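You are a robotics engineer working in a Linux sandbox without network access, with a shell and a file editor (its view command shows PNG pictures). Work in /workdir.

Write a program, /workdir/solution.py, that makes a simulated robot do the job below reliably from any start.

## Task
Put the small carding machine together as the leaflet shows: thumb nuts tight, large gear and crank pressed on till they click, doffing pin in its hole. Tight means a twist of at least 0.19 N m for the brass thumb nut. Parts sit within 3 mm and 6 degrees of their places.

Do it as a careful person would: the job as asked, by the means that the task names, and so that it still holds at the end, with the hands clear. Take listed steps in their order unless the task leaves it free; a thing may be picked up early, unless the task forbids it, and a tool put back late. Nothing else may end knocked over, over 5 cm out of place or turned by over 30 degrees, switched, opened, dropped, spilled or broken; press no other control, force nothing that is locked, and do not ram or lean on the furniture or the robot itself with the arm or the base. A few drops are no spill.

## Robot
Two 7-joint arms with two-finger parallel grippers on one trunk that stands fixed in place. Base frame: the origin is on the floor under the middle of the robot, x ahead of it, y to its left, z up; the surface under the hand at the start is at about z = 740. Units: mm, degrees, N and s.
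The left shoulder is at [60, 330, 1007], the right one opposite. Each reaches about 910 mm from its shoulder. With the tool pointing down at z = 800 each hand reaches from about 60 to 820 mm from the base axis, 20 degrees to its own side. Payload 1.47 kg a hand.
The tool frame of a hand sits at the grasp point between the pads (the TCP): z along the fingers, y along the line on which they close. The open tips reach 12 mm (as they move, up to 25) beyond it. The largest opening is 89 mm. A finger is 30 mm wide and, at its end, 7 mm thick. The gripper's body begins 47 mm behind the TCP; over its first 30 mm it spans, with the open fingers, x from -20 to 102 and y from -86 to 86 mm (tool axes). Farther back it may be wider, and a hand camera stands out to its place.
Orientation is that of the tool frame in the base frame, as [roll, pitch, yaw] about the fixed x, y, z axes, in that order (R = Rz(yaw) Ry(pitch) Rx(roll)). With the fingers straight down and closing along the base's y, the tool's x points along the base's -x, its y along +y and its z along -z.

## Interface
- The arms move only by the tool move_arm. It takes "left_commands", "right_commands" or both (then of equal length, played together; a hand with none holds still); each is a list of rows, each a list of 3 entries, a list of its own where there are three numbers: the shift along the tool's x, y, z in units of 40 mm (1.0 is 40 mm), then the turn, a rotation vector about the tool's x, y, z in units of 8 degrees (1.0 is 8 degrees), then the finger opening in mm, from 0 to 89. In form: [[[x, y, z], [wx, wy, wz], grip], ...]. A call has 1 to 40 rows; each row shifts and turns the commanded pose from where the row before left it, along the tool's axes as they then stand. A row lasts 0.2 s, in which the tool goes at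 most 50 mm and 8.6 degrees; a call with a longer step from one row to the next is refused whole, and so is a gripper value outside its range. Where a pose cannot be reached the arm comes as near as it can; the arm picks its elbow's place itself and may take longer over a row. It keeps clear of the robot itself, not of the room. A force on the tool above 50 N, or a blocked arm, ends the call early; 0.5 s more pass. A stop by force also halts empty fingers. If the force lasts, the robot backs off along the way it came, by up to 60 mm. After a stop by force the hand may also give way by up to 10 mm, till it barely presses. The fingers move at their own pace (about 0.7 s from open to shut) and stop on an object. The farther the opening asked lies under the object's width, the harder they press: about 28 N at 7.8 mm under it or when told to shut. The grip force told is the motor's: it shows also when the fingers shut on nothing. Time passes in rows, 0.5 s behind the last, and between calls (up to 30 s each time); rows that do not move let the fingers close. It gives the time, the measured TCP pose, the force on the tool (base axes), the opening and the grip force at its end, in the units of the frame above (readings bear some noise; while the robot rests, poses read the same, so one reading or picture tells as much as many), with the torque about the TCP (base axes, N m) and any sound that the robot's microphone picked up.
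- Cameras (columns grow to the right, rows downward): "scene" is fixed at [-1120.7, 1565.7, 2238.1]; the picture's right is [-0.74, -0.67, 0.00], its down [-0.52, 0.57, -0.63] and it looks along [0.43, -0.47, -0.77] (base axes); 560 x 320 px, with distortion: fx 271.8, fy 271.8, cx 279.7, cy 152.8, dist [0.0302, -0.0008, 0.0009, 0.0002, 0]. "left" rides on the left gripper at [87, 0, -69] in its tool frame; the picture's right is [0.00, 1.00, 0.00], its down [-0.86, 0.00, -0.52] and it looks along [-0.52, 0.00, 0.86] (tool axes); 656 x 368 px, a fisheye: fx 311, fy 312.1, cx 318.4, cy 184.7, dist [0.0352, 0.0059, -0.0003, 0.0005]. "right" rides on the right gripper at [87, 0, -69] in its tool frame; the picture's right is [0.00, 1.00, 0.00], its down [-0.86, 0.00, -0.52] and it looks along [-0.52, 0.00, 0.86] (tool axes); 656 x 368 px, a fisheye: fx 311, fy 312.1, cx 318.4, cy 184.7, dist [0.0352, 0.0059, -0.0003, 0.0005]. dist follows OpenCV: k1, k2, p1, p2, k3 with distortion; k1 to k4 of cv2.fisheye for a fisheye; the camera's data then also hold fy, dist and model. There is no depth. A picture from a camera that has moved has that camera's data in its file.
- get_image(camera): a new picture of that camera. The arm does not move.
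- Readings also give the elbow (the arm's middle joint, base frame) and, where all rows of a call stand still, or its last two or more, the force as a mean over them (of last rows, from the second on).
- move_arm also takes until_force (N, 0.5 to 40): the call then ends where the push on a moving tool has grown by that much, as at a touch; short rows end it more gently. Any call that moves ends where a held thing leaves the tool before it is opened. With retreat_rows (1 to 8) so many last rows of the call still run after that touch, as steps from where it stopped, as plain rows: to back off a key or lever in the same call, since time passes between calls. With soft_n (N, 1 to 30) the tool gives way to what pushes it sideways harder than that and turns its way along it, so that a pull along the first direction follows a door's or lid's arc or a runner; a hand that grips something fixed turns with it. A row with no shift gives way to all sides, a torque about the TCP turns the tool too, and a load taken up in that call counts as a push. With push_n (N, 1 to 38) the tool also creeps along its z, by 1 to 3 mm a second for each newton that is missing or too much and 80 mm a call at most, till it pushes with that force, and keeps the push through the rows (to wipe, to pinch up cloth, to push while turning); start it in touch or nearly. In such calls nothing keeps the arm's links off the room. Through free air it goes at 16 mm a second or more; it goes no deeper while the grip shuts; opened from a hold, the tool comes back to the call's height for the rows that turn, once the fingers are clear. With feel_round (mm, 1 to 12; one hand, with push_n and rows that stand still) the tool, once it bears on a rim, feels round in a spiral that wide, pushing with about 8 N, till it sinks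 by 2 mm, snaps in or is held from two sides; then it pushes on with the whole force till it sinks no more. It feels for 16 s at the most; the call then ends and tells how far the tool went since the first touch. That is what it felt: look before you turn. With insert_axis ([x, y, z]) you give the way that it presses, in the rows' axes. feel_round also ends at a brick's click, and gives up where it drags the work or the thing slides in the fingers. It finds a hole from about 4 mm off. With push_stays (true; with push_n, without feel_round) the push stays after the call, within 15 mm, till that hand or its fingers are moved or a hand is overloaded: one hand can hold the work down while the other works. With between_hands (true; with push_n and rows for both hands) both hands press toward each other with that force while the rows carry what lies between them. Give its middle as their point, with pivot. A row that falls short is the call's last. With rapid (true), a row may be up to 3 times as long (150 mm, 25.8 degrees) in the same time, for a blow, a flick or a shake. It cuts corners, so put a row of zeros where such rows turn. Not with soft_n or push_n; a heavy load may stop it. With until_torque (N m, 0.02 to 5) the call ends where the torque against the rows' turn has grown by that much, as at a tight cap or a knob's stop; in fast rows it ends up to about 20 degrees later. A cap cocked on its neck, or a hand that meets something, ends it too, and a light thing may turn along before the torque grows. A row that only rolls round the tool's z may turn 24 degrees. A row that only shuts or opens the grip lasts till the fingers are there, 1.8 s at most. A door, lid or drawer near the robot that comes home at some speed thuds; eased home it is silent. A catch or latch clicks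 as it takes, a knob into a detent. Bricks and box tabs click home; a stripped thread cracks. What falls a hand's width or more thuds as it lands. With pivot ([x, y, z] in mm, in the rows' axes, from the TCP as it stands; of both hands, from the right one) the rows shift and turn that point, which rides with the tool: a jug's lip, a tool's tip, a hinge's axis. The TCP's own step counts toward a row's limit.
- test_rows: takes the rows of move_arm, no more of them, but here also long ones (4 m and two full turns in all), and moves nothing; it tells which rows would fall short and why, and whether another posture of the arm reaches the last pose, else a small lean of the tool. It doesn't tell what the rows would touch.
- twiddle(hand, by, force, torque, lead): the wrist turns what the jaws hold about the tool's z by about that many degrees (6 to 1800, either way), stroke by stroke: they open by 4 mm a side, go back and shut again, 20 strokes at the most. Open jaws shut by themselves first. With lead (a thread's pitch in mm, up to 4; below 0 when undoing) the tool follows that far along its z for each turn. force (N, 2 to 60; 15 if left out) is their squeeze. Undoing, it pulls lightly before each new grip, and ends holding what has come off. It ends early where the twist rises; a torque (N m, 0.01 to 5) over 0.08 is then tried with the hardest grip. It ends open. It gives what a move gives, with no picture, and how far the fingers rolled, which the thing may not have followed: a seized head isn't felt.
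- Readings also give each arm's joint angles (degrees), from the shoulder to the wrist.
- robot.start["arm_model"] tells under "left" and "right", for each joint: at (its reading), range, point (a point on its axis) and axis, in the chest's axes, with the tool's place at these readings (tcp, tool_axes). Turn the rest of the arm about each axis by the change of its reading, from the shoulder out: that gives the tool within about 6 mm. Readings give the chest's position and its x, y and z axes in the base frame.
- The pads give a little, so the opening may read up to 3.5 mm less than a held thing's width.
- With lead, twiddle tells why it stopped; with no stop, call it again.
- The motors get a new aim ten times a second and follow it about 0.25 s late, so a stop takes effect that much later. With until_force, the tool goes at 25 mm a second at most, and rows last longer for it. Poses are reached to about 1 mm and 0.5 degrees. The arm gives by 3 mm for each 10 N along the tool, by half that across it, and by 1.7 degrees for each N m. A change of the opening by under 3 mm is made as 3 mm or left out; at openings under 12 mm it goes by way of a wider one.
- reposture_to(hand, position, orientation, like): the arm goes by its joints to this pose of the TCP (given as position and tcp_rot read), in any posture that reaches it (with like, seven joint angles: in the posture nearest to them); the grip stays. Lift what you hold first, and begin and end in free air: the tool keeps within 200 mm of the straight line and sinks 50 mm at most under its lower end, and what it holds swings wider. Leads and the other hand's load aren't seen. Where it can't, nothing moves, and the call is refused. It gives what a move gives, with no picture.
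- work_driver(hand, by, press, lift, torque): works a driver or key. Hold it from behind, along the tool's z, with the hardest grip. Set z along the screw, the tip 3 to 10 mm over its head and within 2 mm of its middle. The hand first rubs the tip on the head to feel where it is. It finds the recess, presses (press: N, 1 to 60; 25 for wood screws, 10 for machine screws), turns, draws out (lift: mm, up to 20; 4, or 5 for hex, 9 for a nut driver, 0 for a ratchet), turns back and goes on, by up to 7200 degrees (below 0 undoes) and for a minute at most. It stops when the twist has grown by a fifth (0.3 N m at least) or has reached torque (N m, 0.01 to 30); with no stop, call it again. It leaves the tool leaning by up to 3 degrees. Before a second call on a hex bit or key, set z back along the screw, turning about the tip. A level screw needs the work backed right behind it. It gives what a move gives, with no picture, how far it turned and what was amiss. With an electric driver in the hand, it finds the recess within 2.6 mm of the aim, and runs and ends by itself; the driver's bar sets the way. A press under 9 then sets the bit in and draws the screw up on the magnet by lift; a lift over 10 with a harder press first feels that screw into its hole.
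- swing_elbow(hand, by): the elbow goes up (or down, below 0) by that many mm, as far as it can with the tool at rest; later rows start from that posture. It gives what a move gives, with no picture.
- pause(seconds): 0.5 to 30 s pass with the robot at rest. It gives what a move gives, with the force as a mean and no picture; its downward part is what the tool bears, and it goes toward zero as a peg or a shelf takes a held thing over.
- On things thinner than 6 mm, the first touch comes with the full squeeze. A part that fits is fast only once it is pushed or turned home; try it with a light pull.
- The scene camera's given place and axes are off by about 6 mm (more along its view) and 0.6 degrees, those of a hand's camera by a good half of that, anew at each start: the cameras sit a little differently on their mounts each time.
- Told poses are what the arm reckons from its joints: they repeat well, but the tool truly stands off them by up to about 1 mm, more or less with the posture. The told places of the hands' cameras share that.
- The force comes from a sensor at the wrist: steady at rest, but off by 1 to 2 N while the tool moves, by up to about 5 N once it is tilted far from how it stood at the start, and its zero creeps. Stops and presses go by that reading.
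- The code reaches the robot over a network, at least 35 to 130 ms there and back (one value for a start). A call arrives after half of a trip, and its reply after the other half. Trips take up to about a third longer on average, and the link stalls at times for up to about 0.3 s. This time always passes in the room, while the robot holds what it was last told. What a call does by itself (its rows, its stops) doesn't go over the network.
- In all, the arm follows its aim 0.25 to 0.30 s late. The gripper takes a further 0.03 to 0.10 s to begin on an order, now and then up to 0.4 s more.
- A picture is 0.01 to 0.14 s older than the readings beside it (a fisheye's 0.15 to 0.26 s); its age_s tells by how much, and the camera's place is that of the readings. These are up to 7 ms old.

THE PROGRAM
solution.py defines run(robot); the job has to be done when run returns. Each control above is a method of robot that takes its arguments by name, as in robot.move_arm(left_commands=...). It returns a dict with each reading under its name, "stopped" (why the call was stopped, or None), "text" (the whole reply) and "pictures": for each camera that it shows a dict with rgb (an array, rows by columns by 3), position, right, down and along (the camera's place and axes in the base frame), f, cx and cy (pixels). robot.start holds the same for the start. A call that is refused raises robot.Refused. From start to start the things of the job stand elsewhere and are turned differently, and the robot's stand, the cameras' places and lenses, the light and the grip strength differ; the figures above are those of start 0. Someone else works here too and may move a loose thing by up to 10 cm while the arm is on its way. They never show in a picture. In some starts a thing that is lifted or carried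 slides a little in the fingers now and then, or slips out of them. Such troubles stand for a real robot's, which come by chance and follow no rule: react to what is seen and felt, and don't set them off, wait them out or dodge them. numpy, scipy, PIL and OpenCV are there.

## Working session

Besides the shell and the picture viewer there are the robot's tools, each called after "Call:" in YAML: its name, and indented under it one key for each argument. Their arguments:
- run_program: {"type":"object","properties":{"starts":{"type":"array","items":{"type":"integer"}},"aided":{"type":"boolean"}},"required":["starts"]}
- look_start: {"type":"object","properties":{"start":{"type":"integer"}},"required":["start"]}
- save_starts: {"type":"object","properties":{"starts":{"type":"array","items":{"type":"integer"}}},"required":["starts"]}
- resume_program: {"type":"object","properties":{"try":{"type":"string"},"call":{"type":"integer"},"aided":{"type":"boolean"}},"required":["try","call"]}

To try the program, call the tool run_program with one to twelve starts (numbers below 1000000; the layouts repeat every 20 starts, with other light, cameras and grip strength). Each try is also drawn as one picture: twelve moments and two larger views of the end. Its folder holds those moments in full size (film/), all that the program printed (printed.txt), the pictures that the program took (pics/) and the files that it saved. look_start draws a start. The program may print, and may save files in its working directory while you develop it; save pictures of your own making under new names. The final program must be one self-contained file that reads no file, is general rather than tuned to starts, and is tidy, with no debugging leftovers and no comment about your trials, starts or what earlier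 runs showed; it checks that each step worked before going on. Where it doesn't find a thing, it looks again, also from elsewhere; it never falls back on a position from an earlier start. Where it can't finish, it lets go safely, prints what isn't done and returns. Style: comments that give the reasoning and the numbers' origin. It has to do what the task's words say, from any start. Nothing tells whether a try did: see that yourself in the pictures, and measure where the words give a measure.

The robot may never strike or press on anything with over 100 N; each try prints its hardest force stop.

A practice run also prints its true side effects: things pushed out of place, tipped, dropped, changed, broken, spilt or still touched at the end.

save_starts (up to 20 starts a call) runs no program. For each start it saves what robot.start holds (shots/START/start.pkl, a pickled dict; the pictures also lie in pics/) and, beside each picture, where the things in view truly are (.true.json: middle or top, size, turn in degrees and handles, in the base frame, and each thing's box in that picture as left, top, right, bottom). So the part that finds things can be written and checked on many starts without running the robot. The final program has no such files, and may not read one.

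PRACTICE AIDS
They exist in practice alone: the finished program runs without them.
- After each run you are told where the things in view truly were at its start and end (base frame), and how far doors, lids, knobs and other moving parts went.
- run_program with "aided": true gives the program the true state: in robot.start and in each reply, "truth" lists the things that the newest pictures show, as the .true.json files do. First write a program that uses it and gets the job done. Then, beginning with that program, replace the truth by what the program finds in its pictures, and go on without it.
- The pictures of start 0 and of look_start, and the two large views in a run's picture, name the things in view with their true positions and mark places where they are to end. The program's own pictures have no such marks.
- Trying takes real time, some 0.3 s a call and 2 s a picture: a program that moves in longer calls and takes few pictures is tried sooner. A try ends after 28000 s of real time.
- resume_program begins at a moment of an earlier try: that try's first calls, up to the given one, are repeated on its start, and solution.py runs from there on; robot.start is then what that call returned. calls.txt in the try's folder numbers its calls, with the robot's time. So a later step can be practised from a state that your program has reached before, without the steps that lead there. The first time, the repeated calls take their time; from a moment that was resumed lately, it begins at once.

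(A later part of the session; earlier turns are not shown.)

```bash
cd /workdir; cat src/60_bench*
```

```text
# ----------------------------------------------------------------------------
# The bench: what stands where, and planning round it. Costs are in points; one
# point is about as bad as tilting a grasp by 15 degrees.
# ----------------------------------------------------------------------------

NEVER = np.inf
STANDOFF = 45  # from here a grasp is approached with the force watched
HOVER = 25  # a part is looked at this far before it can touch its seat
TRAVEL_ROOM = 15
SAG = 0.13  # of a held thing's length: 5 degrees, and the teeth of drum and roller, which their shapes leave out
STEEPEST = 72  # degrees of the tool from upright; beyond, the hand meets the table
JOINT_LIMITS = np.array([165, 108, 180, 176, 165, 165, 166])  # 5 to 10 degrees inside the arm's ranges
JOINT_EASE = np.array([120, 80, 180, 150, 80, 125, 100])  # beyond these the arm starts to swing its elbow

CELL = 2.5  # of the table's plan
REGRASP_COST = 5
FRAME_LIFT = 24  # over the trays' rims, which are 12.5 high
FRAME_SPARE = 18  # by which the jaws are wider than the frame's bars as they near them
FOOTPRINT = np.array([(x, y, 0) for x in np.linspace(-160, 160, 33) for y in np.linspace(-70, 70, 15)
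                      if abs(x) == 160 or abs(y) == 70])  # the frame's outline

Move = collections.namedtuple("Move", "arm grasp opening goal")


def cheapest(options, further):
    """Of (cost, option) pairs, the option that is cheapest with its further cost added, and that total."""
    best, least = None, NEVER
    for cost, option in sorted(options, key=lambda pair: pair[0]):
        if cost >= least:
            break
        cost += further(option)
        if cost < least:
            best, least = option, cost
    return best, least


def tightness(room):
    return NEVER if room < 0.5 else 0.7 * max(0, 5 - room)


def smooth(postures):
    """A jump in a joint's angle from one posture to the next would be a pass through its stop."""
    return np.abs(np.diff(postures.joints, axis=0)).max(initial=0) < 180


def release_width(grasp):
    """Clear of the part, and not under the 12 mm that the jaws can go to directly."""
    return max(grasp.width + 6, 12)


def layings(kind, rest, choice):
    """Those of a choice of grasps with which a thing can be laid in a rest. The hand stays as upright as
    the thing's lean allows, and where a finger would touch the table first, the thing falls the last bit."""
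    found = []
    for grasp in choice:
        held = grasp.T if grasp.square is None else grasp.square
        options = rest @ np.array(kind.twins) @ held
        T = options[np.argmin(tilt_of(options).round())]
        on_rim = not kind.period and rest is not kind.flat_rests[0]
        lean = np.clip(tilt_of(T) - 30, 0, 0 if on_rim else kind.lean)
        T = pose(T[:3, 3], turn(unit(np.cross(T[:3, 2], -Z)), lean)[:3, :3] @ T[:3, :3]) if lean else T
        if tilt_of(T) < STEEPEST:
            lowest = apply(T @ inverse(held), kind.shape.skin)[:, 2].min()
            fall = max(lowest + 2 - apply(T, hand_shape(round(release_width(grasp))).corners)[:, 2].min(), 0)
            if fall < 14:
                found.append(grasp._replace(cost=grasp.cost + tilt_of(T) / 30 + lean / 15 + fall / 4,
                                            final=False, put=inverse(rest) @ moved(T, (fall - lowest) * Z)))
    return found


@functools.cache
def usual_layings(kind, number):
    return layings(kind, kind.flat_rests[number], GRASPS[kind.name])


class Bench:
    def __init__(self, robot):
        self.robot, self.arms = robot, [Arm(robot, "left"), Arm(robot, "right")]
        self.things, self.trays, self.frame, self.room = [], [], None, None
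        self.frame_known_to = None  # the arm that has looked at it since it last moved
        self.tried = []  # (arm, tool pose) of the grasps that have been tried in this step

    def others(self, *left_out):
        return [thing for thing in self.things if thing not in left_out]

    def loose(self, name):
        return [thing for thing in self.things if thing.kind.name == name and thing.seat is None]

    def move_frame(self, T):
        self.frame.T = T
        for thing in self.things:
            if thing.seat is not None:
                thing.T = T @ thing.seat

    def allows(self, posture, lax=0):
        """Whether an arm can take a posture, or each of an array of them. Plans keep well inside its limits, so
        that the moves can be lax about them. Wrist and elbow stand out by about 60 and 120 mm. With the wrist
        nearly straight, the arm may flip it over."""
        joints, elbow, wrist, reach = posture
        limits = JOINT_LIMITS + np.array([(0,) * 7, (3, 5, 0, 2, 3, 5, 6), (NEVER,) * 7])[lax]
        return ((reach > 165) & (reach < UPPER_ARM + FOREARM - (3 if lax else 7))
                & (np.abs(joints) < limits).all(-1) & (joints[..., 5] > (16, 11, 0)[lax])
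                & ((self.room.space(wrist) > 70) & (elbow[..., 1] > self.room.low[1] + 145) | bool(lax)))

    def strain(self, arm, T):
        """The cost of the arm's posture at a pose, or at an array of them."""
        joints, _, _, reach = posture = arm.posture(T)
        across = np.maximum(-arm.outward * T[..., 1, 3] - 80, 0)  # into the other arm's half of the table
        cost = np.maximum(np.abs(joints) - JOINT_EASE, 0).sum(-1) + np.maximum(reach - 600, 0) + across
        return np.where(self.allows(posture), cost / 20, NEVER)

    def space(self, shape, T, obstacles, enough):
        corners = apply(T, shape.corners if len(shape.boxes) else shape.skin[::7])
        room = min(enough, corners[:, 2].min() - TABLE, self.room.space(corners).min() - 8)
        return room if room < -3 else clearance(shape, T, obstacles, room)

    def hand_room(self, arm, T, opening, obstacles, enough=5):
        hands = [Thing(hand_shape(89), other.T) for other in self.arms if other is not arm]
        return self.space(hand_shape(round(opening)), T, obstacles + hands, enough)

    def travel_room(self, arm, T):
        """The room for the hand, with what it holds, at T. A held thing may sag, and the hand nods on its way."""
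        obstacles = self.others(arm.held)
        room = min(self.hand_room(arm, T, width, obstacles, TRAVEL_ROOM)
                   for width in {round(arm.width), round(arm.width if arm.held else arm.grip)})
        if not arm.held:
            return room
        sag = SAG * np.linalg.norm(apply(arm.hold, arm.held.shape.corners), axis=1).max()
        return min(room, self.space(arm.held.shape, T @ arm.hold, obstacles, TRAVEL_ROOM + sag) - sag)

    def route(self, arm, goal):
        """Waypoints to the goal, and whether the way is tight. It goes straight if there is room, else over
        the top, and no higher than needed, as what slips should not fall far. The last 70 mm of a descent
        are straight down. From under an overhang, the hand gets out along its fingers or away from the frame;
        from beside a wall, toward the frame."""
        def raised(T, z):
            inward = unit((arm.shoulder - T[:3, 3]) * (1, 1, 0))
            poses = [moved(T, Z * (z - T[2, 3]) + back * inward) for back in (0, 30, 60, 100, -40, -80, -130, 160, 240)]
            return next((P for P in poses if self.strain(arm, P) < NEVER), poses[0])

        def fits(T, tight):
            """Away from its ends, a free way gains its full room."""
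            away = [np.linalg.norm((T - end)[:2, 3]) + gap(T, end)[1] for end in (arm.T, goal)]
            needed = min(*rooms, -1 if min(away) < 20 else NEVER) if tight else (rooms + 0.2 * np.array(away)).min()
            return self.travel_room(arm, T) >= min(needed, TRAVEL_ROOM - 1)

        def escapes(T):
            across, away = self.frame.T[:3, 1], (T - self.frame.T)[:3, 3] * (1, 1, 0)
            return (T, T @ shift(0, 0, -70), moved(T, 50 * across * np.sign(away @ across)), moved(T, 70 * (Z - unit(away))))

        rooms = np.array([self.travel_room(arm, T) - 1.5 for T in (arm.T, goal)])
        for tight, *ends in itertools.product((False, True), escapes(arm.T), escapes(goal)):
            low, high = min(ends[0][2, 3], ends[1][2, 3] + 70), max(T[2, 3] for T in ends)
            for z in [*np.arange(low, high - 15, 50), *high + np.array([0, 30, 60, 100, 150, 210, 280])]:
                via = [ends[0], *[raised(T, z) for T in ends if T[2, 3] < z - 3], ends[1]]
                via = [T for T in via if T is not arm.T and T is not goal]
                poses = [T for A, B in zip([arm.T, *via], [*via, goal]) for T in arm.path(A, B, 15, 8)]
                postures = arm.posture(np.array(poses))
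                if self.allows(postures, 1 + tight).all() and smooth(postures) and all(fits(T, tight) for T in poses):
                    return [*via, goal], tight
        raise Trouble(f"no way for the {arm.side} arm")

    def viewpoint(self, arm, point, yaw, height, thing=None, eyes=()):
        """A pose with the tool about so high over a point and the camera looking at it along yaw. If a thing
        is to be seen there, it should be in view, and from another side than from the eyes so far."""
        def blindness(T):
            if thing is None:
                return 0
            camera = T @ arm.mount
            points = apply(thing.T, thing.shape.skin[::1 + len(thing.shape.skin) // 30])
            x, y, z = apply(inverse(camera), points).T
            seen = (np.abs(x) < z) & (np.abs(y) < 0.55 * z)
            for other in Thing(hand_shape(round(arm.grip), whole=False), T), *self.others(thing, *self.trays):
                seen &= ~other.shape.hides(apply(inverse(other.T), points), apply(inverse(other.T), camera[:3, 3]))
            return 12 * (1 - seen.mean()) + sum(max(80 - np.linalg.norm(camera[:3, 3] - eye), 0) / 8 for eye in eyes)

        inward = unit((arm.shoulder - point) * (1, 1, 0))
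        options = [(up / 40 + abs(back) / 30 + abs(turned) / 15, down(*point + back * inward + Z * (height + up), yaw + turned))
                   for up in (0, 30, 60, 100, 150) for back in (0, 40, 80, 130, 200, -40, -80)
                   for turned in (0, -20, 20, -45, 45, -70, 70, -100, 100)]
        T, _ = cheapest(options, lambda T: self.strain(arm, T) + (blindness(T) if self.travel_room(arm, T) >= TRAVEL_ROOM else NEVER))
        if T is None:
            raise Trouble(f"the {arm.side} arm finds no place to look from")
        return T

    def plan(self, thing, choice, goals, way, lead, leeway=0):
        """The cheapest move that takes a thing by one of a choice of grasps to one of the goals, which it
        nears by lead from the direction way; and its cost."""
        arms, obstacles = self.arms, self.others(thing)
        choice = [grasp for grasp in choice if tilt_of(thing.T @ grasp.T) < STEEPEST]
        if not choice or not goals:
            return None, NEVER
        picks = thing.T @ np.array([grasp.T for grasp in choice])
        puts = np.array(goals)[:, None] @ np.array([grasp.put for grasp in choice])
        costs = np.array([grasp.cost for grasp in choice]) + (tilt_of(picks) + tilt_of(puts) - tilt_of(puts).min(0)) / 30
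        costs = np.array([
            costs + self.bad_luck(arm, picks)
            + np.maximum(self.strain(arm, picks), self.strain(arm, picks @ shift(0, 0, -STANDOFF)))
            + np.maximum(self.strain(arm, puts), self.strain(arm, moved(puts, way * (lead + HOVER)))) for arm in arms])

        known = {}

        def room_cost(arm, opening, poses):
            """Round things have many grasps that come to the same poses of the hand, so these are remembered."""
            key = arm, opening, (np.round(poses, 2) + 0).tobytes()
            if key not in known:
                costs = (tightness(self.hand_room(arm, T, opening, obstacles) + leeway) for T in poses)
                known[key] = NEVER if (first := next(costs)) == NEVER else max(first, *costs)
            return known[key]

        @functools.cache
        def pick_cost(arm, k):
            """The cost of the room round a grasp, and the best opening: 6 mm a side to spare, or else 3."""
            options = [(NEVER, 0)]
            for opening, cost in (choice[k].width + 12, 0), (choice[k].width + 6, 1):
                if clearance(hand_shape(round(opening)), picks[k], [thing], 1) > 0.5:
                    poses = [picks[k] @ shift(0, 0, -back) for back in (0, 20, STANDOFF)]
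                    options.append((cost + room_cost(arm, opening, poses), opening))
            return min(options)

        def further(option):
            a, g, k = option
            T, cost = puts[g, k], pick_cost(arms[a], k)[0]
            return cost if cost == NEVER else cost + room_cost(
                arms[a], release_width(choice[k]), [T, moved(T, way * lead / 2), T @ shift(0, 0, -20)])

        best, cost = cheapest(zip(costs[costs < NEVER], np.argwhere(costs < NEVER)), further)
        if best is None:
            return None, NEVER
        a, g, k = best
        return Move(arms[a], choice[k], pick_cost(arms[a], k)[1], goals[g]), cost

    def bad_luck(self, arm, picks):
        """The cost of grasps that are much like ones that have not got the step done."""
        return sum(4 * ((np.linalg.norm((picks - T)[:, :3, 3], axis=1) < 8) & (dot(picks[:, :3, 0], T[:3, 0]) > 0.94))
                   for who, T in self.tried if who is arm)

    def plan_direct(self, thing, seat):
        """The move that takes a thing to its seat in one grasp, and its cost."""
        F = self.frame.T
        goals = [F @ pose(seat.way * seat.stop) @ seat.T @ twin for twin in thing.kind.twins]
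        choice = [grasp._replace(put=grasp.T) for grasp in GRASPS[seat.name] if grasp.final]
        return self.plan(thing, choice, goals, F[:3, :3] @ seat.way, seat.lead - seat.stop)

    def plan_next(self, thing, seat, stages=2):
        """The next move that gets a thing nearer to its seat, and the cost of all the way there. Where it
        can't well be taken straight there, it is laid on a free place first: the usual way up if that can
        be done, else any way from which it can."""
        best, least = self.plan_direct(thing, seat)
        usual = angle_between(thing.T[2, :3], thing.kind.flat_rests[0][2, :3]) < 10
        for number, rest in enumerate(thing.kind.flat_rests[:None if stages > 1 else stages]):
            if least < (REGRASP_COST + 3 if number == 0 else NEVER):
                break
            goals = self.free_places(thing, rest)
            for _ in range(6):
                move, cost = self.plan(thing, usual_layings(thing.kind, number), goals, Z, 10)
                if move is None or cost + REGRASP_COST >= least:
                    break
                origin, thing.T = thing.T, move.goal
                cost += REGRASP_COST + self.plan_next(thing, seat, int(stages > 1 and (number > 0 or not usual)))[1]
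                thing.T = origin
                if cost < least:
                    best, least = move, cost
                goals = [T for T in goals if np.greater(thing.kind.deviation(T, move.goal), (10, 40)).any()]
        return best, least

    def plan_rescue(self, thing):
        """Where the usual grasps lead nowhere, any pinch will do to bring the thing into the open: best the
        usual way up, at worst as it lies. The plan's relief sorts out most of the many pinches quickly.
        The hand's shape is on the safe side, so at a pinch it may seem to touch by 2 mm."""
        kind, (tools, widths, costs) = thing.kind, pinches(thing)
        tops, cells = self.relief(self.others(thing))
        tops = ndimage.grey_erosion(ndimage.grey_closing(tops, 3), 3)
        for width in set(widths.round()):
            these = np.flatnonzero(widths.round() == width)
            corners = apply_each(tools[these], hand_shape(int(width) + 6).corners)
            costs[these[(corners[..., 2] < tops[cells(corners)] - 2).any(1)]] = NEVER
        left = np.flatnonzero(costs < NEVER)
        costs[left] += np.minimum(*(self.strain(arm, tools[left]) + self.bad_luck(arm, tools[left]) for arm in self.arms))
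        rooms = {}
        for k in np.argsort(costs)[:min(np.isfinite(costs).sum(), 4000)]:
            hand = hand_shape(round(widths[k] + 6))
            if (room := self.space(hand, tools[k], self.others(thing), 1)) > -2 and clearance(hand, tools[k], [thing], 1) > 0.5:
                rooms[k] = room
            if len(rooms) == 600:
                break
        for leeway, rest in itertools.product((0, 2.5), [*kind.flat_rests, kind.grounded(pose(axes=thing.T[:3, :3]))]):
            choice = [Grasp(inverse(thing.T) @ tools[k], widths[k], costs[k], False, give=0.45)
                      for k in rooms if rooms[k] + leeway > 0.5][:100]
            goals = [T for T in self.free_places(thing, rest) if kind.deviation(T, thing.T)[0] > 40]
            move, _ = self.plan(thing, layings(kind, rest, choice), goals, Z, 10, leeway)
            if move:
                return move
        return None

    def relief(self, obstacles):
        """How high things stand in the cells of a plan, and a function that gives the cells of points."""
        low = self.room.low - 300
        tops = np.full(np.int32((self.room.high + 300 - low) / CELL), TABLE)

        def cells(points):
            index = np.clip(np.int32((points[..., :2] - low) / CELL), 0, np.array(tops.shape) - 1)
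            return index[..., 0], index[..., 1]

        for thing in obstacles:
            points = apply(thing.T, thing.shape.skin)
            np.maximum.at(tops, cells(points), points[:, 2])
        return tops, cells

    def distances(self, above, obstacles):
        """A function that tells how far points lie, in plan, from whatever stands higher than above."""
        tops, cells = self.relief(obstacles)
        away = cv2.distanceTransform(np.uint8(tops <= TABLE + above), cv2.DIST_L2, 5) * CELL
        return lambda points: away[cells(points)]

    def free_places(self, thing, rest):
        """Poses of a thing on free spots of the table: the nearest to it, and the nearest to the frame.
        The hand's knuckles stand out by 70 mm, so spots that are as far from tall things come first; and
        what is let go may roll, so do those well within the table's edges."""
        if thing.shape is BRUSH and rest[2, 2] > 0.5:  # it topples on its bristles, so it is laid across the rails
            return [self.frame.T @ shift(-62, 0, RAIL_TOP - 13) @ twin for twin in thing.kind.twins]
        away, tall = (self.distances(above, self.others(thing)) for above in (0, 40))
        grid = plan_grid(self.room.low, (740, self.room.high[1]), 20, TABLE).reshape(-1, 3)
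        grid = grid[(away(grid) > 36) & (self.room.inset(grid) > 55) & (self.room.space(grid) > 110)]
        centred = moved(rest, -apply(rest, thing.shape.middle) * (1, 1, 0))
        turned = np.array([turn(Z, yaw) @ centred for yaw in range(0, 360, 30)])
        points = apply_each(turned, thing.shape.skin[::1 + len(thing.shape.skin) // 60]) + grid[:, None, None]
        fits = ((away(points) > 18) & (self.room.inset(points) > 25) & (self.room.space(points) > 25)).all(-1)
        spots = []
        for centre in thing.middle, self.frame.middle:
            wanted = len(spots) + 4
            for k in np.argsort(np.linalg.norm(grid - centre, axis=1) + 8 * np.maximum(75 - tall(grid), 0)
                                + 4 * np.maximum(120 - self.room.inset(grid), 0)):
                if len(spots) < wanted and fits[k].any() and all(np.linalg.norm(grid[k] - grid[j]) > 70 for j in spots):
                    spots.append(k)
        return [moved(T, grid[k]) for k in spots for T in turned[fits[k]]]

    def frame_place(self):
        """Where the frame is best built on: gear side toward the right arm, all studs in easy reach,
        best of the left one, and room on both sides for the hands."""
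        right = self.arms[1]
        places = np.array([self.frame.T] + [standing(self.room.low[0] + x, y, TABLE, yaw) for x in range(170, 300, 10)
                                            for y in range(-120, 150, 10) for yaw in range(-5, 16, 5)])
        low, tall = (self.distances(above, self.others(self.frame)) for above in (0, 25))
        outline = apply_each(places, FOOTPRINT)
        room = np.minimum.reduce([low(outline), self.room.inset(outline) + 10, self.room.space(outline) - 25]).min(1)
        beside = apply_each(places, np.array([(x, y, 0) for x in range(-80, 121, 20) for y in (-150, -110, 95)]))
        costs = np.where(room > 12, np.maximum(35 - room, 0) / 10, NEVER) + np.maximum(35 - tall(beside).min(1), 0) / 10
        costs += np.linalg.norm((places - self.frame.T)[:, :3, 3], axis=1) / 200 + (np.arange(len(places)) > 0)
        for x, y in itertools.product(STUDS_X, SIDES):
            by_left, by_right = (self.strain(arm, places @ down(x, y, 160, 150 * arm.outward)) for arm in self.arms)
            costs += np.minimum(np.minimum(by_left, by_right + 4), 40)
        for seat in SEATS:
            if seat.way[1]:
                costs += np.minimum(self.strain(right, places @ seat.T @ GRASPS[seat.name][0].T), 20) / 4
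            elif seat.name == "drum":
                holds, picks = map(np.array, zip(*[(grasp.T, grasp.cost) for grasp in GRASPS["drum"] if grasp.final]))
                picks = picks + sum(self.strain(right, drum.T @ holds) for drum in self.loose("drum"))
                costs += np.minimum((picks + self.strain(right, (places @ seat.T)[:, None] @ holds)).min(1), 20)
        return places[np.argmin(costs)]

    def frame_paths(self, goal):
        """Ways for the frame to its goal, lifted over the trays' rims and turning either way round, each
        with its cost. The turn goes on evenly, and dynamic programming finds the shifts that keep it
        clearest of things."""
        cell, half = 10, 32
        tall = self.distances(FRAME_LIFT - 6, self.others(self.frame))
        start, yaw = self.frame.T[:3, 3], heading(self.frame.T[:3, 0])
        grid = plan_grid(start - cell * half, start + cell * (half + 0.5), cell, TABLE + FRAME_LIFT)
        stride = 0.05 * np.hypot(*np.mgrid[-1:2, -1:2])

        @functools.cache
        def crowding(yaw):
            points = grid[:, :, None] + apply(turn(Z, yaw), FOOTPRINT)
            room = np.minimum.reduce([tall(points), self.room.space(points) - 10, self.room.inset(points) + 50]).min(-1)
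            return (np.maximum(35 - room, 0) / 15) ** 2 + 10 * np.maximum(5 - room, 0)

        short = wrap(heading(goal[:3, 0]) - yaw)
        for angle in [short] + [short - 360 * np.sign(short)] * int(abs(short) > 60):
            yaws = yaw + np.r_[np.zeros(12), np.linspace(0, angle, int(abs(angle) / 4) + 2), np.full(25, angle)]
            totals = [np.full(grid.shape[:2], 1e6)]
            totals[0][half, half] = 0
            for value in yaws[1:]:
                totals.append(ndimage.grey_erosion(totals[-1], structure=-stride) + crowding(value))
            cells = [np.clip(np.int32(np.round((goal[:2, 3] - start[:2]) / cell)) + half, 0, 2 * half)]
            for total in totals[-2::-1]:
                i, j = cells[-1]
                around = np.pad(total, 1, constant_values=1e6)[i:i + 3, j:j + 3] + stride
                cells.append(cells[-1] + np.unravel_index(np.argmin(around), (3, 3)) - 1)
            states = np.array([(*grid[tuple(c)], value) for c, value in zip(cells[::-1], yaws)])
            states = states[np.r_[True, np.diff(states, axis=0).any(1)]]
            states[1:-1] = (states[:-2] + states[1:-1] + states[2:]) / 3
            yield np.array([standing(*state) for state in states]), totals[-1][tuple(cells[0])]

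    def plan_carry(self, goal):
        """The frame's path to its goal, and a grasp for each hand. Where the arms would cross on the
        way, the path ends early on a free spot, from which the frame is taken anew."""
        def strain(arm, tools):
            return self.strain(arm, np.r_[tools, moved(tools[[0, -1]], 60 * Z)]).max() if smooth(arm.posture(tools)) else NEVER

        def further(option):
            path, pair = option
            left, right = (arm.limbs(path @ grasp.T) for arm, grasp in zip(self.arms, pair))
            apart = np.linalg.norm(left[:, None] - right, axis=-1).min() - 117  # the limbs' thickness
            cost = tightness(apart / 10) + sum(strain(arm, path @ grasp.T) for arm, grasp in zip(self.arms, pair))
            hands = [Thing(hand_shape(round(grasp.width + FRAME_SPARE)), grasp.T) for grasp in pair]
            return cost if cost == NEVER else cost + sum(
                tightness(min(self.space(hand.shape, F @ hand.T, self.others(self.frame), 10) - 5
                              for F in (self.frame.T, *path[::3], moved(path[-1], -FRAME_LIFT * Z)))) for hand in hands)

        low, paths = self.distances(0, self.others(self.frame)), []
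        for path, cost in self.frame_paths(goal):
            outlines = apply_each(path, FOOTPRINT)
            free = np.minimum(low(outlines), self.room.inset(outlines) + 10).min(1) > 8
            paths += [(cost + len(path) / 30, path)] + [
                (cost + 40 + gap(path[k], goal)[1] / 10, path[:k + 1]) for k in range(len(path) // 4, len(path) - 1) if free[k]]
        best, _ = cheapest([(cost, (path, pair)) for cost, path in paths if cost < 100
                            for pair in FRAME_GRASPS + [pair[::-1] for pair in FRAME_GRASPS]], further)
        if best is None:
            raise Trouble("no way was found to turn the frame")
        return best
```

```bash
cd /workdir; head -c 29000 src/70_job*
```

```text
# ----------------------------------------------------------------------------
# The job.
# ----------------------------------------------------------------------------

ATTEMPTS = 14  # for each step, counting the moves that only lay a part anew
REPEATS = 3  # of one and the same trouble
SEATED = 2.0  # mm short of its seat at which a part counts as home; the task allows 3
CLICK_TRAVEL = 6  # the same for a part that is yet to be pressed over its catch
TIGHT = 0.25  # N m: a third over what the task asks, and within what the fingers' friction gives
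# Offsets along the frame's x and y at which a part that meets an edge is tried again: across the
# walls while it is still high, and all round once it is low enough for its grooves or studs.
LOW = 14
HIGH_HOPS = np.array([(0, y) for y in (1.5, -1.5, 3, -3, 4.5, -4.5)])
LOW_HOPS = np.array([(r * np.cos(a), r * np.sin(a)) for r, n in ((1.1, 6), (2.1, 10)) for a in np.arange(n) * 2 * np.pi / n])


class Assembler(Inspector):
    placed = None  # the part that is in its seat but not yet checked, and the move that brought it
    bracing = False

    def close_on(self, arm, thing, grasp):
        """From the standoff, go gently to a grasp and close the fingers on the thing."""
        T = thing.T @ grasp.T
        thing.upset = True
        arm.go(T @ shift(0, 0, -22), 12)
        if arm.creep(T, 5, 4) and gap(arm.T, T)[0] > 2:
            raise Trouble(f"the fingers met something on their way to the {thing.kind.name}")
        # The pads centre the thing between them; along them, it stays where it lay.
        x, _, z = (inverse(arm.T) @ T)[:3, 3]
        arm.jaws(0)
        if not -3.5 - grasp.give * grasp.width < arm.width - grasp.width < 3 or arm.width < 1:
            raise Trouble(f"the fingers did not close on the {thing.kind.name}")
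        arm.held, arm.grasp, arm.origin, arm.way_out = thing, grasp, arm.T, Z
        arm.hold = shift(x, 0, z) @ inverse(grasp.T if grasp.square is None else grasp.square)

    def let_go(self, arm):
        arm.held = None
        arm.jaws(release_width(arm.grasp))
        arm.back_off(-STANDOFF * arm.T[:3, 2])

    def together(self, paths, **options):
        """Move hands at once, each through its poses; gives the reason if they were stopped."""
        rows = {f"{arm.side}_commands": arm.rows_through(poses) for arm, poses in paths.items()}
        reply = self.robot.move_arm(**rows, **options)
        for arm in paths:
            arm.read(reply)
        return reply["stopped"]

    def carry_frame(self, places, force):
        """Both hands make the frame's own moves from wherever they are, so they don't work against each other."""
        for first in range(0, len(places) - 1, 40):
            start, *rest = places[first:first + 41]
            stopped = self.together({arm: [F @ inverse(start) @ arm.T for F in rest] for arm in self.arms}, until_force=force)
            if stopped:
                raise Trouble(f"the frame did not get through: {stopped}")

    def lower_frame(self):
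        flat = standing(*self.frame.T[:2, 3], TABLE, heading(self.frame.T[:3, 0]))
        drops = {arm: (arm.T - flat @ inverse(arm.hold))[2, 3] + 1.5 for arm in self.arms if arm.held}
        self.together({arm: [moved(arm.T, -Z * drop * k / 10) for k in range(1, 11)] for arm, drop in drops.items()},
                      until_force=18)
        for arm in drops:
            self.let_go(arm)
        self.move_frame(flat)

    def place_frame(self):
        """Bring the frame to where it is built on. It weighs 18 N, which is more than one hand may carry."""
        def stands_at(goal):
            return np.less(gap(goal, self.frame.T), (15, 6)).all() and self.frame.T[2, 3] < TABLE + 1.5

        self.sight_frame(self.frame_known_to or self.arms[0])
        goal = self.frame_place()
        if stands_at(goal):
            return True
        path, pair = self.plan_carry(goal)
        for arm in self.arms:
            self.park(arm)
        for arm, grasp in zip(self.arms, pair):
            arm.grip = grasp.width + FRAME_SPARE
            self.visit(arm, self.frame.T @ grasp.T @ shift(0, 0, -60))
            self.check_frame(arm.look())
        self.frame_known_to, start = None, self.frame.T
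        for arm, grasp in zip(self.arms, pair):
            self.close_on(arm, self.frame, grasp)
        self.carry_frame([between(start, path[0], k / 8) for k in range(9)], 25)
        self.carry_frame(path, 18)
        self.lower_frame()
        self.sight_frame(self.arms[0])
        return stands_at(goal)

    def check_frame(self, picture):
        """In place, half of its edges or more are borne out; chance does so for a third."""
        others = self.others(self.frame)
        if picture.shows_enough(self.frame, others) and agreement(FRAME, self.frame.T, [picture], others, 2.5) < 0.36:
            self.frame_known_to = None
            raise Trouble("the frame is not where it was")

    def choose(self, seat):
        """The loose part that is easiest to bring to this seat, and the arm for it."""
        if not self.loose(seat.name):
            self.survey_again(KINDS[seat.name])
        if not self.loose(seat.name):
            raise Trouble(f"no {seat.name} was found")
        plans = {thing: self.plan_direct(thing, seat) for thing in self.loose(seat.name)}
        thing = min(plans, key=lambda thing: plans[thing][1] - 5 * thing.worth)
        move, cost = plans[thing]
        return thing, move.arm if cost < REGRASP_COST + 3 else self.arms[int(thing.middle[1] < 0)]

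    def fetch(self, seat):
        """Pick up a part for this seat; gives the move that it is held for."""
        thing, arm = self.choose(seat)
        for _ in range(3):
            self.sight_frame(arm)
            pictures = self.examine(arm, thing)
            if not pictures:
                self.things.remove(thing)
                raise Trouble(f"the {seat.name} is gone")
            move = self.plan_next(thing, seat)[0] or self.plan_rescue(thing)
            if move is None:
                raise Trouble(f"no way was found to grip the {seat.name}")
            if move.arm is arm:
                break
            arm = move.arm
        else:
            self.sight_frame(arm)
            pictures = []
        before = thing.T
        self.tried.append((arm, thing.T @ move.grasp.T))
        arm.grip = move.opening
        self.visit(arm, thing.T @ move.grasp.T @ shift(0, 0, -STANDOFF))
        picture = arm.look()
        others = self.others(thing)
        # From this close a mm makes 2.5 pixels; a part that is gone leaves a worth of about 0.15.
        if (not self.refit(thing, pictures + [picture]) or thing.kind.deviation(thing.T, before)[0] > 4
                or picture.shows_enough(thing, others) and worth(thing.kind, thing.T, [picture], others, 2.5) < 0.25):
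            raise Trouble(f"the {seat.name} is not where it was")
        unladen = arm.force[2]
        self.close_on(arm, thing, move.grasp)
        if arm.creep(moved(arm.T, 35 * Z), 15, 5):
            arm.check_grip()
            raise Trouble(f"the {seat.name} is stuck")
        arm.load, arm.snapped = np.clip(unladen - arm.force[2], 0, 5), False
        return move

    def check_hold(self, arm):
        """Look how the part sits in the fingers; gives the picture. It can turn about the closing line and
        slide along the pads as well, but the more a fit has of that, the more clearly better it has to be."""
        thing, picture = arm.held, arm.look()
        pivot = arm.T @ shift(0, 0, finger_tip(arm.width) - 5)
        fits = [fit(thing.shape, thing.T, [picture], np.array([slide, 0.2, slide, 0.2, swivel, 0.2]), pivot,
                    searches=int(swivel > 1)) for slide, swivel in ((0.5, 0.4), (0.5, 6), (3, 5))]
        scores = [agreement(thing.shape, T, [picture], within=2) for T in fits]
        if max(scores) < 0.42:
            raise Trouble(f"the {thing.kind.name} has shifted in the fingers")
        thing.T = fits[np.argmax(np.subtract(scores, (0, 0.06, 0.12)))]
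        arm.hold = inverse(arm.T) @ thing.T
        picture.blinds.append(Thing(thing.shape, thing.T))
        return picture

    def lay_down(self, move):
        arm, thing, T = move.arm, move.arm.held, move.goal @ move.grasp.put
        self.visit(arm, moved(T, 35 * Z))
        arm.creep(moved(T, -5 * Z), 3 + arm.load)
        self.let_go(arm)
        thing.T = move.goal

    def put_back(self, arm):
        """The part may have swung round in the fingers, so all the way is gone by feel."""
        arm.creep(moved(arm.T, 40 * arm.way_out), 15, 5)
        arm.check_grip()
        arm.way_out, goal = Z, arm.origin
        self.visit(arm, moved(goal, Z * max(35, (arm.T - goal)[2, 3])), by_feel=True)
        arm.creep(moved(goal, -10 * Z), 4 + arm.load, 5)
        arm.check_grip()
        self.let_go(arm)

    def brace(self, seat):
        """Set the left fingers against the far wall, as nearly in line with the push as there is room.
        Without any, the frame's own weight has to hold it."""
        def further(option):
            T, opening, touching = option
            return (self.strain(left, T) + tightness(self.hand_room(left, T, opening, self.things))
                    + tightness(self.hand_room(left, touching, opening, self.others(self.frame)) + 2))

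        left, F = self.arms[0], self.frame.T
        option, _ = cheapest([
            (abs(aside) / 15 + (99 - y) / 4 + abs(opening - 50) / 20 + (z > 90),
             (F @ down(seat.T[0, 3] + aside, y, z, yaw), opening, F @ down(seat.T[0, 3] + aside, 85, z, yaw)))
            for aside in (0, -15, 15, -40, 40, -65, 65) for y in (99, 91) for z in (88.5, 102)
            for opening in (50, 35, 75, 15) for yaw in (90, -90)], further)
        if option:
            T, left.grip, _ = option
            self.visit(left, moved(T, 30 * Z))
            self.bracing = True
            if left.creep(T, 4, 4) or not left.creep(moved(T, -20 * F[:3, 1]), 3, 1.5):
                raise Trouble("the frame is not where it was")

    def unbrace(self):
        """The left arm gives under the push, so the frame may have slid by some mm."""
        left, self.frame_known_to = self.arms[0], None
        if self.bracing:
            self.bracing = False
            left.back_off(6 * self.frame.T[:3, 1])
            left.creep(moved(left.T, 60 * Z), 10, 5)
            self.park(left)

    def feel_in(self, arm, seat):
        way, start = self.frame.T[:3, :3] @ seat.way, arm.T
        arm.play(arm.still(3), push_n=seat.push, feel_round=3, insert_axis=(-way @ arm.T[:3, :3]).tolist())
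        # The frame slides only under some 10 N.
        if np.linalg.norm(np.cross((arm.T - start)[:3, 3], way)) > 2.5 and seat.push >= 10:
            self.frame_known_to = None

    def insert(self, seat, move):
        """Bring the held part to its seat, as far as it is to be brought in the fingers."""
        arm = move.arm
        local, lead = inverse(self.frame.T) @ move.goal, seat.lead - seat.stop
        way = self.frame.T[:3, :3] @ seat.way
        home = CLICK_TRAVEL if seat.name in CLICKING else SEATED

        def tool(out, x=0, y=0):
            return moved(self.frame.T @ shift(x, y) @ local, way * out) @ inverse(arm.hold)

        def short():
            return (arm.T - tool(0))[:3, 3] @ way

        def press(*hop):
            """Till a part is low, nothing should take its weight."""
            if short() < LOW + 6 or not arm.creep(tool(LOW - 2, *hop), 3.5, 2):
                arm.creep(tool(-1.5, *hop), 4 + arm.load * way[2], 2)

        def hop_about(hops, low, high):
            """Gives the hop that was tried last, if any."""
            last = np.zeros(2)
            for hop in hops:
                if low < short() < high:
                    arm.go(tool(short() + 3, *hop), 1.5)
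                    press(*hop)
                    last = hop
            return last

        self.visit(arm, tool(lead + HOVER))
        arm.way_out = way
        for _ in range(2):
            self.check_frame(self.check_hold(arm))
            if not self.allows(arm.posture(tool(0)), 1) or self.hand_room(
                    arm, tool(0), release_width(arm.grasp), self.others(arm.held)) < -3:
                raise Trouble(f"the {seat.name} has shifted in the fingers")
            arm.go(tool(lead + 6), 6)
            press()
            if not seat.push:
                hop_about(LOW_HOPS + hop_about(HIGH_HOPS, LOW, lead + 4), SEATED, min(LOW, lead + 4))
            elif SEATED < short() < lead + 4 or seat.name in CLICKING:
                touched = short()
                self.feel_in(arm, seat)
                if home < short() < touched - 2 and not arm.empty:  # it has found its hole, but sticks in it
                    self.feel_in(arm, seat._replace(push=seat.push + 6))
            arm.check_grip()
            if short() <= home:
                if seat.name == "pan":  # drawn against the end board, its front can't stay on the lip there
                    arm.creep(tool(0, -2), 3, 1)
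                arm.held.seat, self.placed = pose(-seat.way * seat.stop) @ local, (arm.held, move)
                return
            arm.back_off(way * (lead + HOVER - short()))
            if self.frame_known_to is None:
                break
        raise Trouble(f"the {seat.name} did not go in")

    def tighten(self, arm):
        """The thread's pitch is 1 mm, a nut takes some six turns, and a call's 20 strokes make over two."""
        arm.held = None
        for _ in range(4):
            stopped = arm.read(arm.robot.twiddle(hand=arm.side, by=1800, lead=1.0, torque=TIGHT))
            arm.grip = arm.width
            if stopped:
                break
        arm.back_off(-STANDOFF * arm.T[:3, 2])
        return "torque asked" in (stopped or "")

    def press_home(self, arm, thing):
        """The pads' friction may not carry the whole push, so press on the hub's end with the shut fingers.
        A push fit takes up to 35 N."""
        axis, face = thing.T[:3, 2], apply(thing.T, (0, 0, thing.shape.holes[:, 3].max()))
        arm.jaws(0)
        edge = apply(arm.T, (15 * np.sign(-axis @ arm.T[:3, 0]), 0, finger_tip(0)))
        T = moved(arm.T, face - edge)
        arm.go(moved(T, 10 * axis), 6)
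        arm.creep(moved(T, -15 * axis), 4, 2)
        arm.play(arm.still(8), push_n=38)
        if not arm.snapped:
            arm.back_off(10 * axis)
            arm.creep(moved(arm.T, -45 * axis), 40, 1.5)
        arm.back_off(45 * axis)

    def fasten(self, seat):
        """Finish with the part that the fingers hold in its seat."""
        thing, (arm, *_) = self.placed
        if seat.name == "nut":
            thing.fast = self.tighten(arm)
            return
        self.let_go(arm)
        if seat.name in CLICKING and not arm.snapped:
            self.press_home(arm, thing)
        thing.fast = arm.snapped or seat.name not in CLICKING
        if seat.way[1]:
            self.unbrace()

    def take_hold_again(self, seat):
        thing, move = self.placed
        if seat.way[1]:
            self.brace(seat)
        move.arm.grip = release_width(move.grasp) + 2
        self.visit(move.arm, thing.T @ move.grasp.T @ shift(0, 0, -STANDOFF))
        self.close_on(move.arm, thing, move.grasp)
        if seat.push:
            self.feel_in(move.arm, seat)

    def inspect(self, seat):
        """Look at the placed part; tells whether it is home and fast. It was felt to be in its seat, so a
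        fit elsewhere has to be clearly better. A part that is not even on its way in is a loose thing again."""
        thing, (arm, *_) = self.placed
        self.sight_frame(arm)
        kind, others, way = thing.kind, self.others(thing), self.frame.T[:3, :3] @ seat.way
        thing.T = self.frame.T @ thing.seat
        pictures = self.views(arm, thing.middle, CLOSE_HEIGHT + 0.5 * kind.shape.radius + 20, (-35, 35), thing)
        if seat.name == "crank":  # it swings with the drum
            thing.T = fit(CRANK, thing.T, pictures, np.array([0, 0, 0, 0, 0, 12]), thing.T, others)
            thing.seat = inverse(self.frame.T) @ thing.T
        near = fit(kind.shape, thing.T, pictures, np.array([0.7, 0.7, 0.5, 0.5, 0.5, 0.5]), others=others, searches=0)
        far = settle(kind, thing.T, pictures, others)
        worths = [worth(kind, T, pictures, others) for T in (near, far)]
        found = far if worths[1] > worths[0] + 0.08 else near
        out = (apply(found, kind.shape.middle) - thing.middle) @ way
        in_line = max(worths) > 0.15 and np.less(kind.deviation(found, moved(thing.T, out * way)), (4.5, 8)).all()
        if in_line and out < 2.5 and thing.fast:
            self.placed = None
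            return True
        if in_line and seat.push:
            thing.T = moved(thing.T, max(out, 0) * way)
            return False
        thing.T, thing.seat, self.placed = found, None, None
        raise Trouble(f"the {seat.name} does not sit right")

    def build(self, seat):
        """One try at a step; tells whether it is done."""
        if self.placed is None:
            move = self.fetch(seat)
            if not move.grasp.final:
                self.lay_down(move)
                return False
            if seat.way[1]:
                self.brace(seat)
            self.insert(seat, move)
        elif self.inspect(seat):
            return True
        else:
            self.take_hold_again(seat)
        self.fasten(seat)
        return self.inspect(seat)

    def recover(self):
        """Put back what the hands still hold, draw them clear, and look for what has slipped out."""
        self.unbrace()
        slipped = []
        for arm in self.arms:
            if arm.held and (arm.empty or arm.held.seat is not None):
                slipped += [(arm, arm.held)] * (arm.held is not self.frame and arm.held.seat is None)
                arm.held = None
        if any(arm.held is self.frame for arm in self.arms):
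            self.lower_frame()
        for arm in self.arms:
            if arm.held:
                self.put_back(arm)
            elif self.travel_room(arm, arm.T) < TRAVEL_ROOM:
                arm.jaws(max(arm.grip, arm.width + 6, 12))
                arm.creep(arm.T @ shift(0, 0, -STANDOFF), 10, 5)
        for arm, thing in slipped:
            thing.T = standing(*thing.middle[:2], TABLE) @ thing.kind.rests[0]
            if not self.look_round(arm, thing):
                self.things.remove(thing)

    def attempt(self, step):
        """Try a step till it is done."""
        troubles, troubled, self.tried = collections.Counter(), False, []
        for _ in range(ATTEMPTS):
            try:
                if troubled:
                    self.recover()
                troubled = False
                if step():
                    return
            except (Trouble, self.robot.Refused) as trouble:
                troubles[str(trouble)] += 1
                if troubles[str(trouble)] == REPEATS:
                    raise
                print(f"Trying again, as {trouble}.")
                troubled = True
        raise Trouble("it was tried too often")


def run(robot):
    job = Assembler(robot)
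    steps = [("frame", job.place_frame)] + [(seat.name, functools.partial(job.build, seat)) for seat in SEATS]
    try:
        job.survey()
        while steps:
            job.attempt(steps[0][1])
            steps.pop(0)
        print("The carding machine is put together.")
    except (Trouble, robot.Refused) as trouble:
        print(f"Stopped, as {trouble}. Not done: {', '.join(name for name, _ in steps)}.")
    with contextlib.suppress(Trouble, robot.Refused):
        job.recover()
    for arm in job.arms:
        with contextlib.suppress(Trouble, robot.Refused):
            job.park(arm)
```

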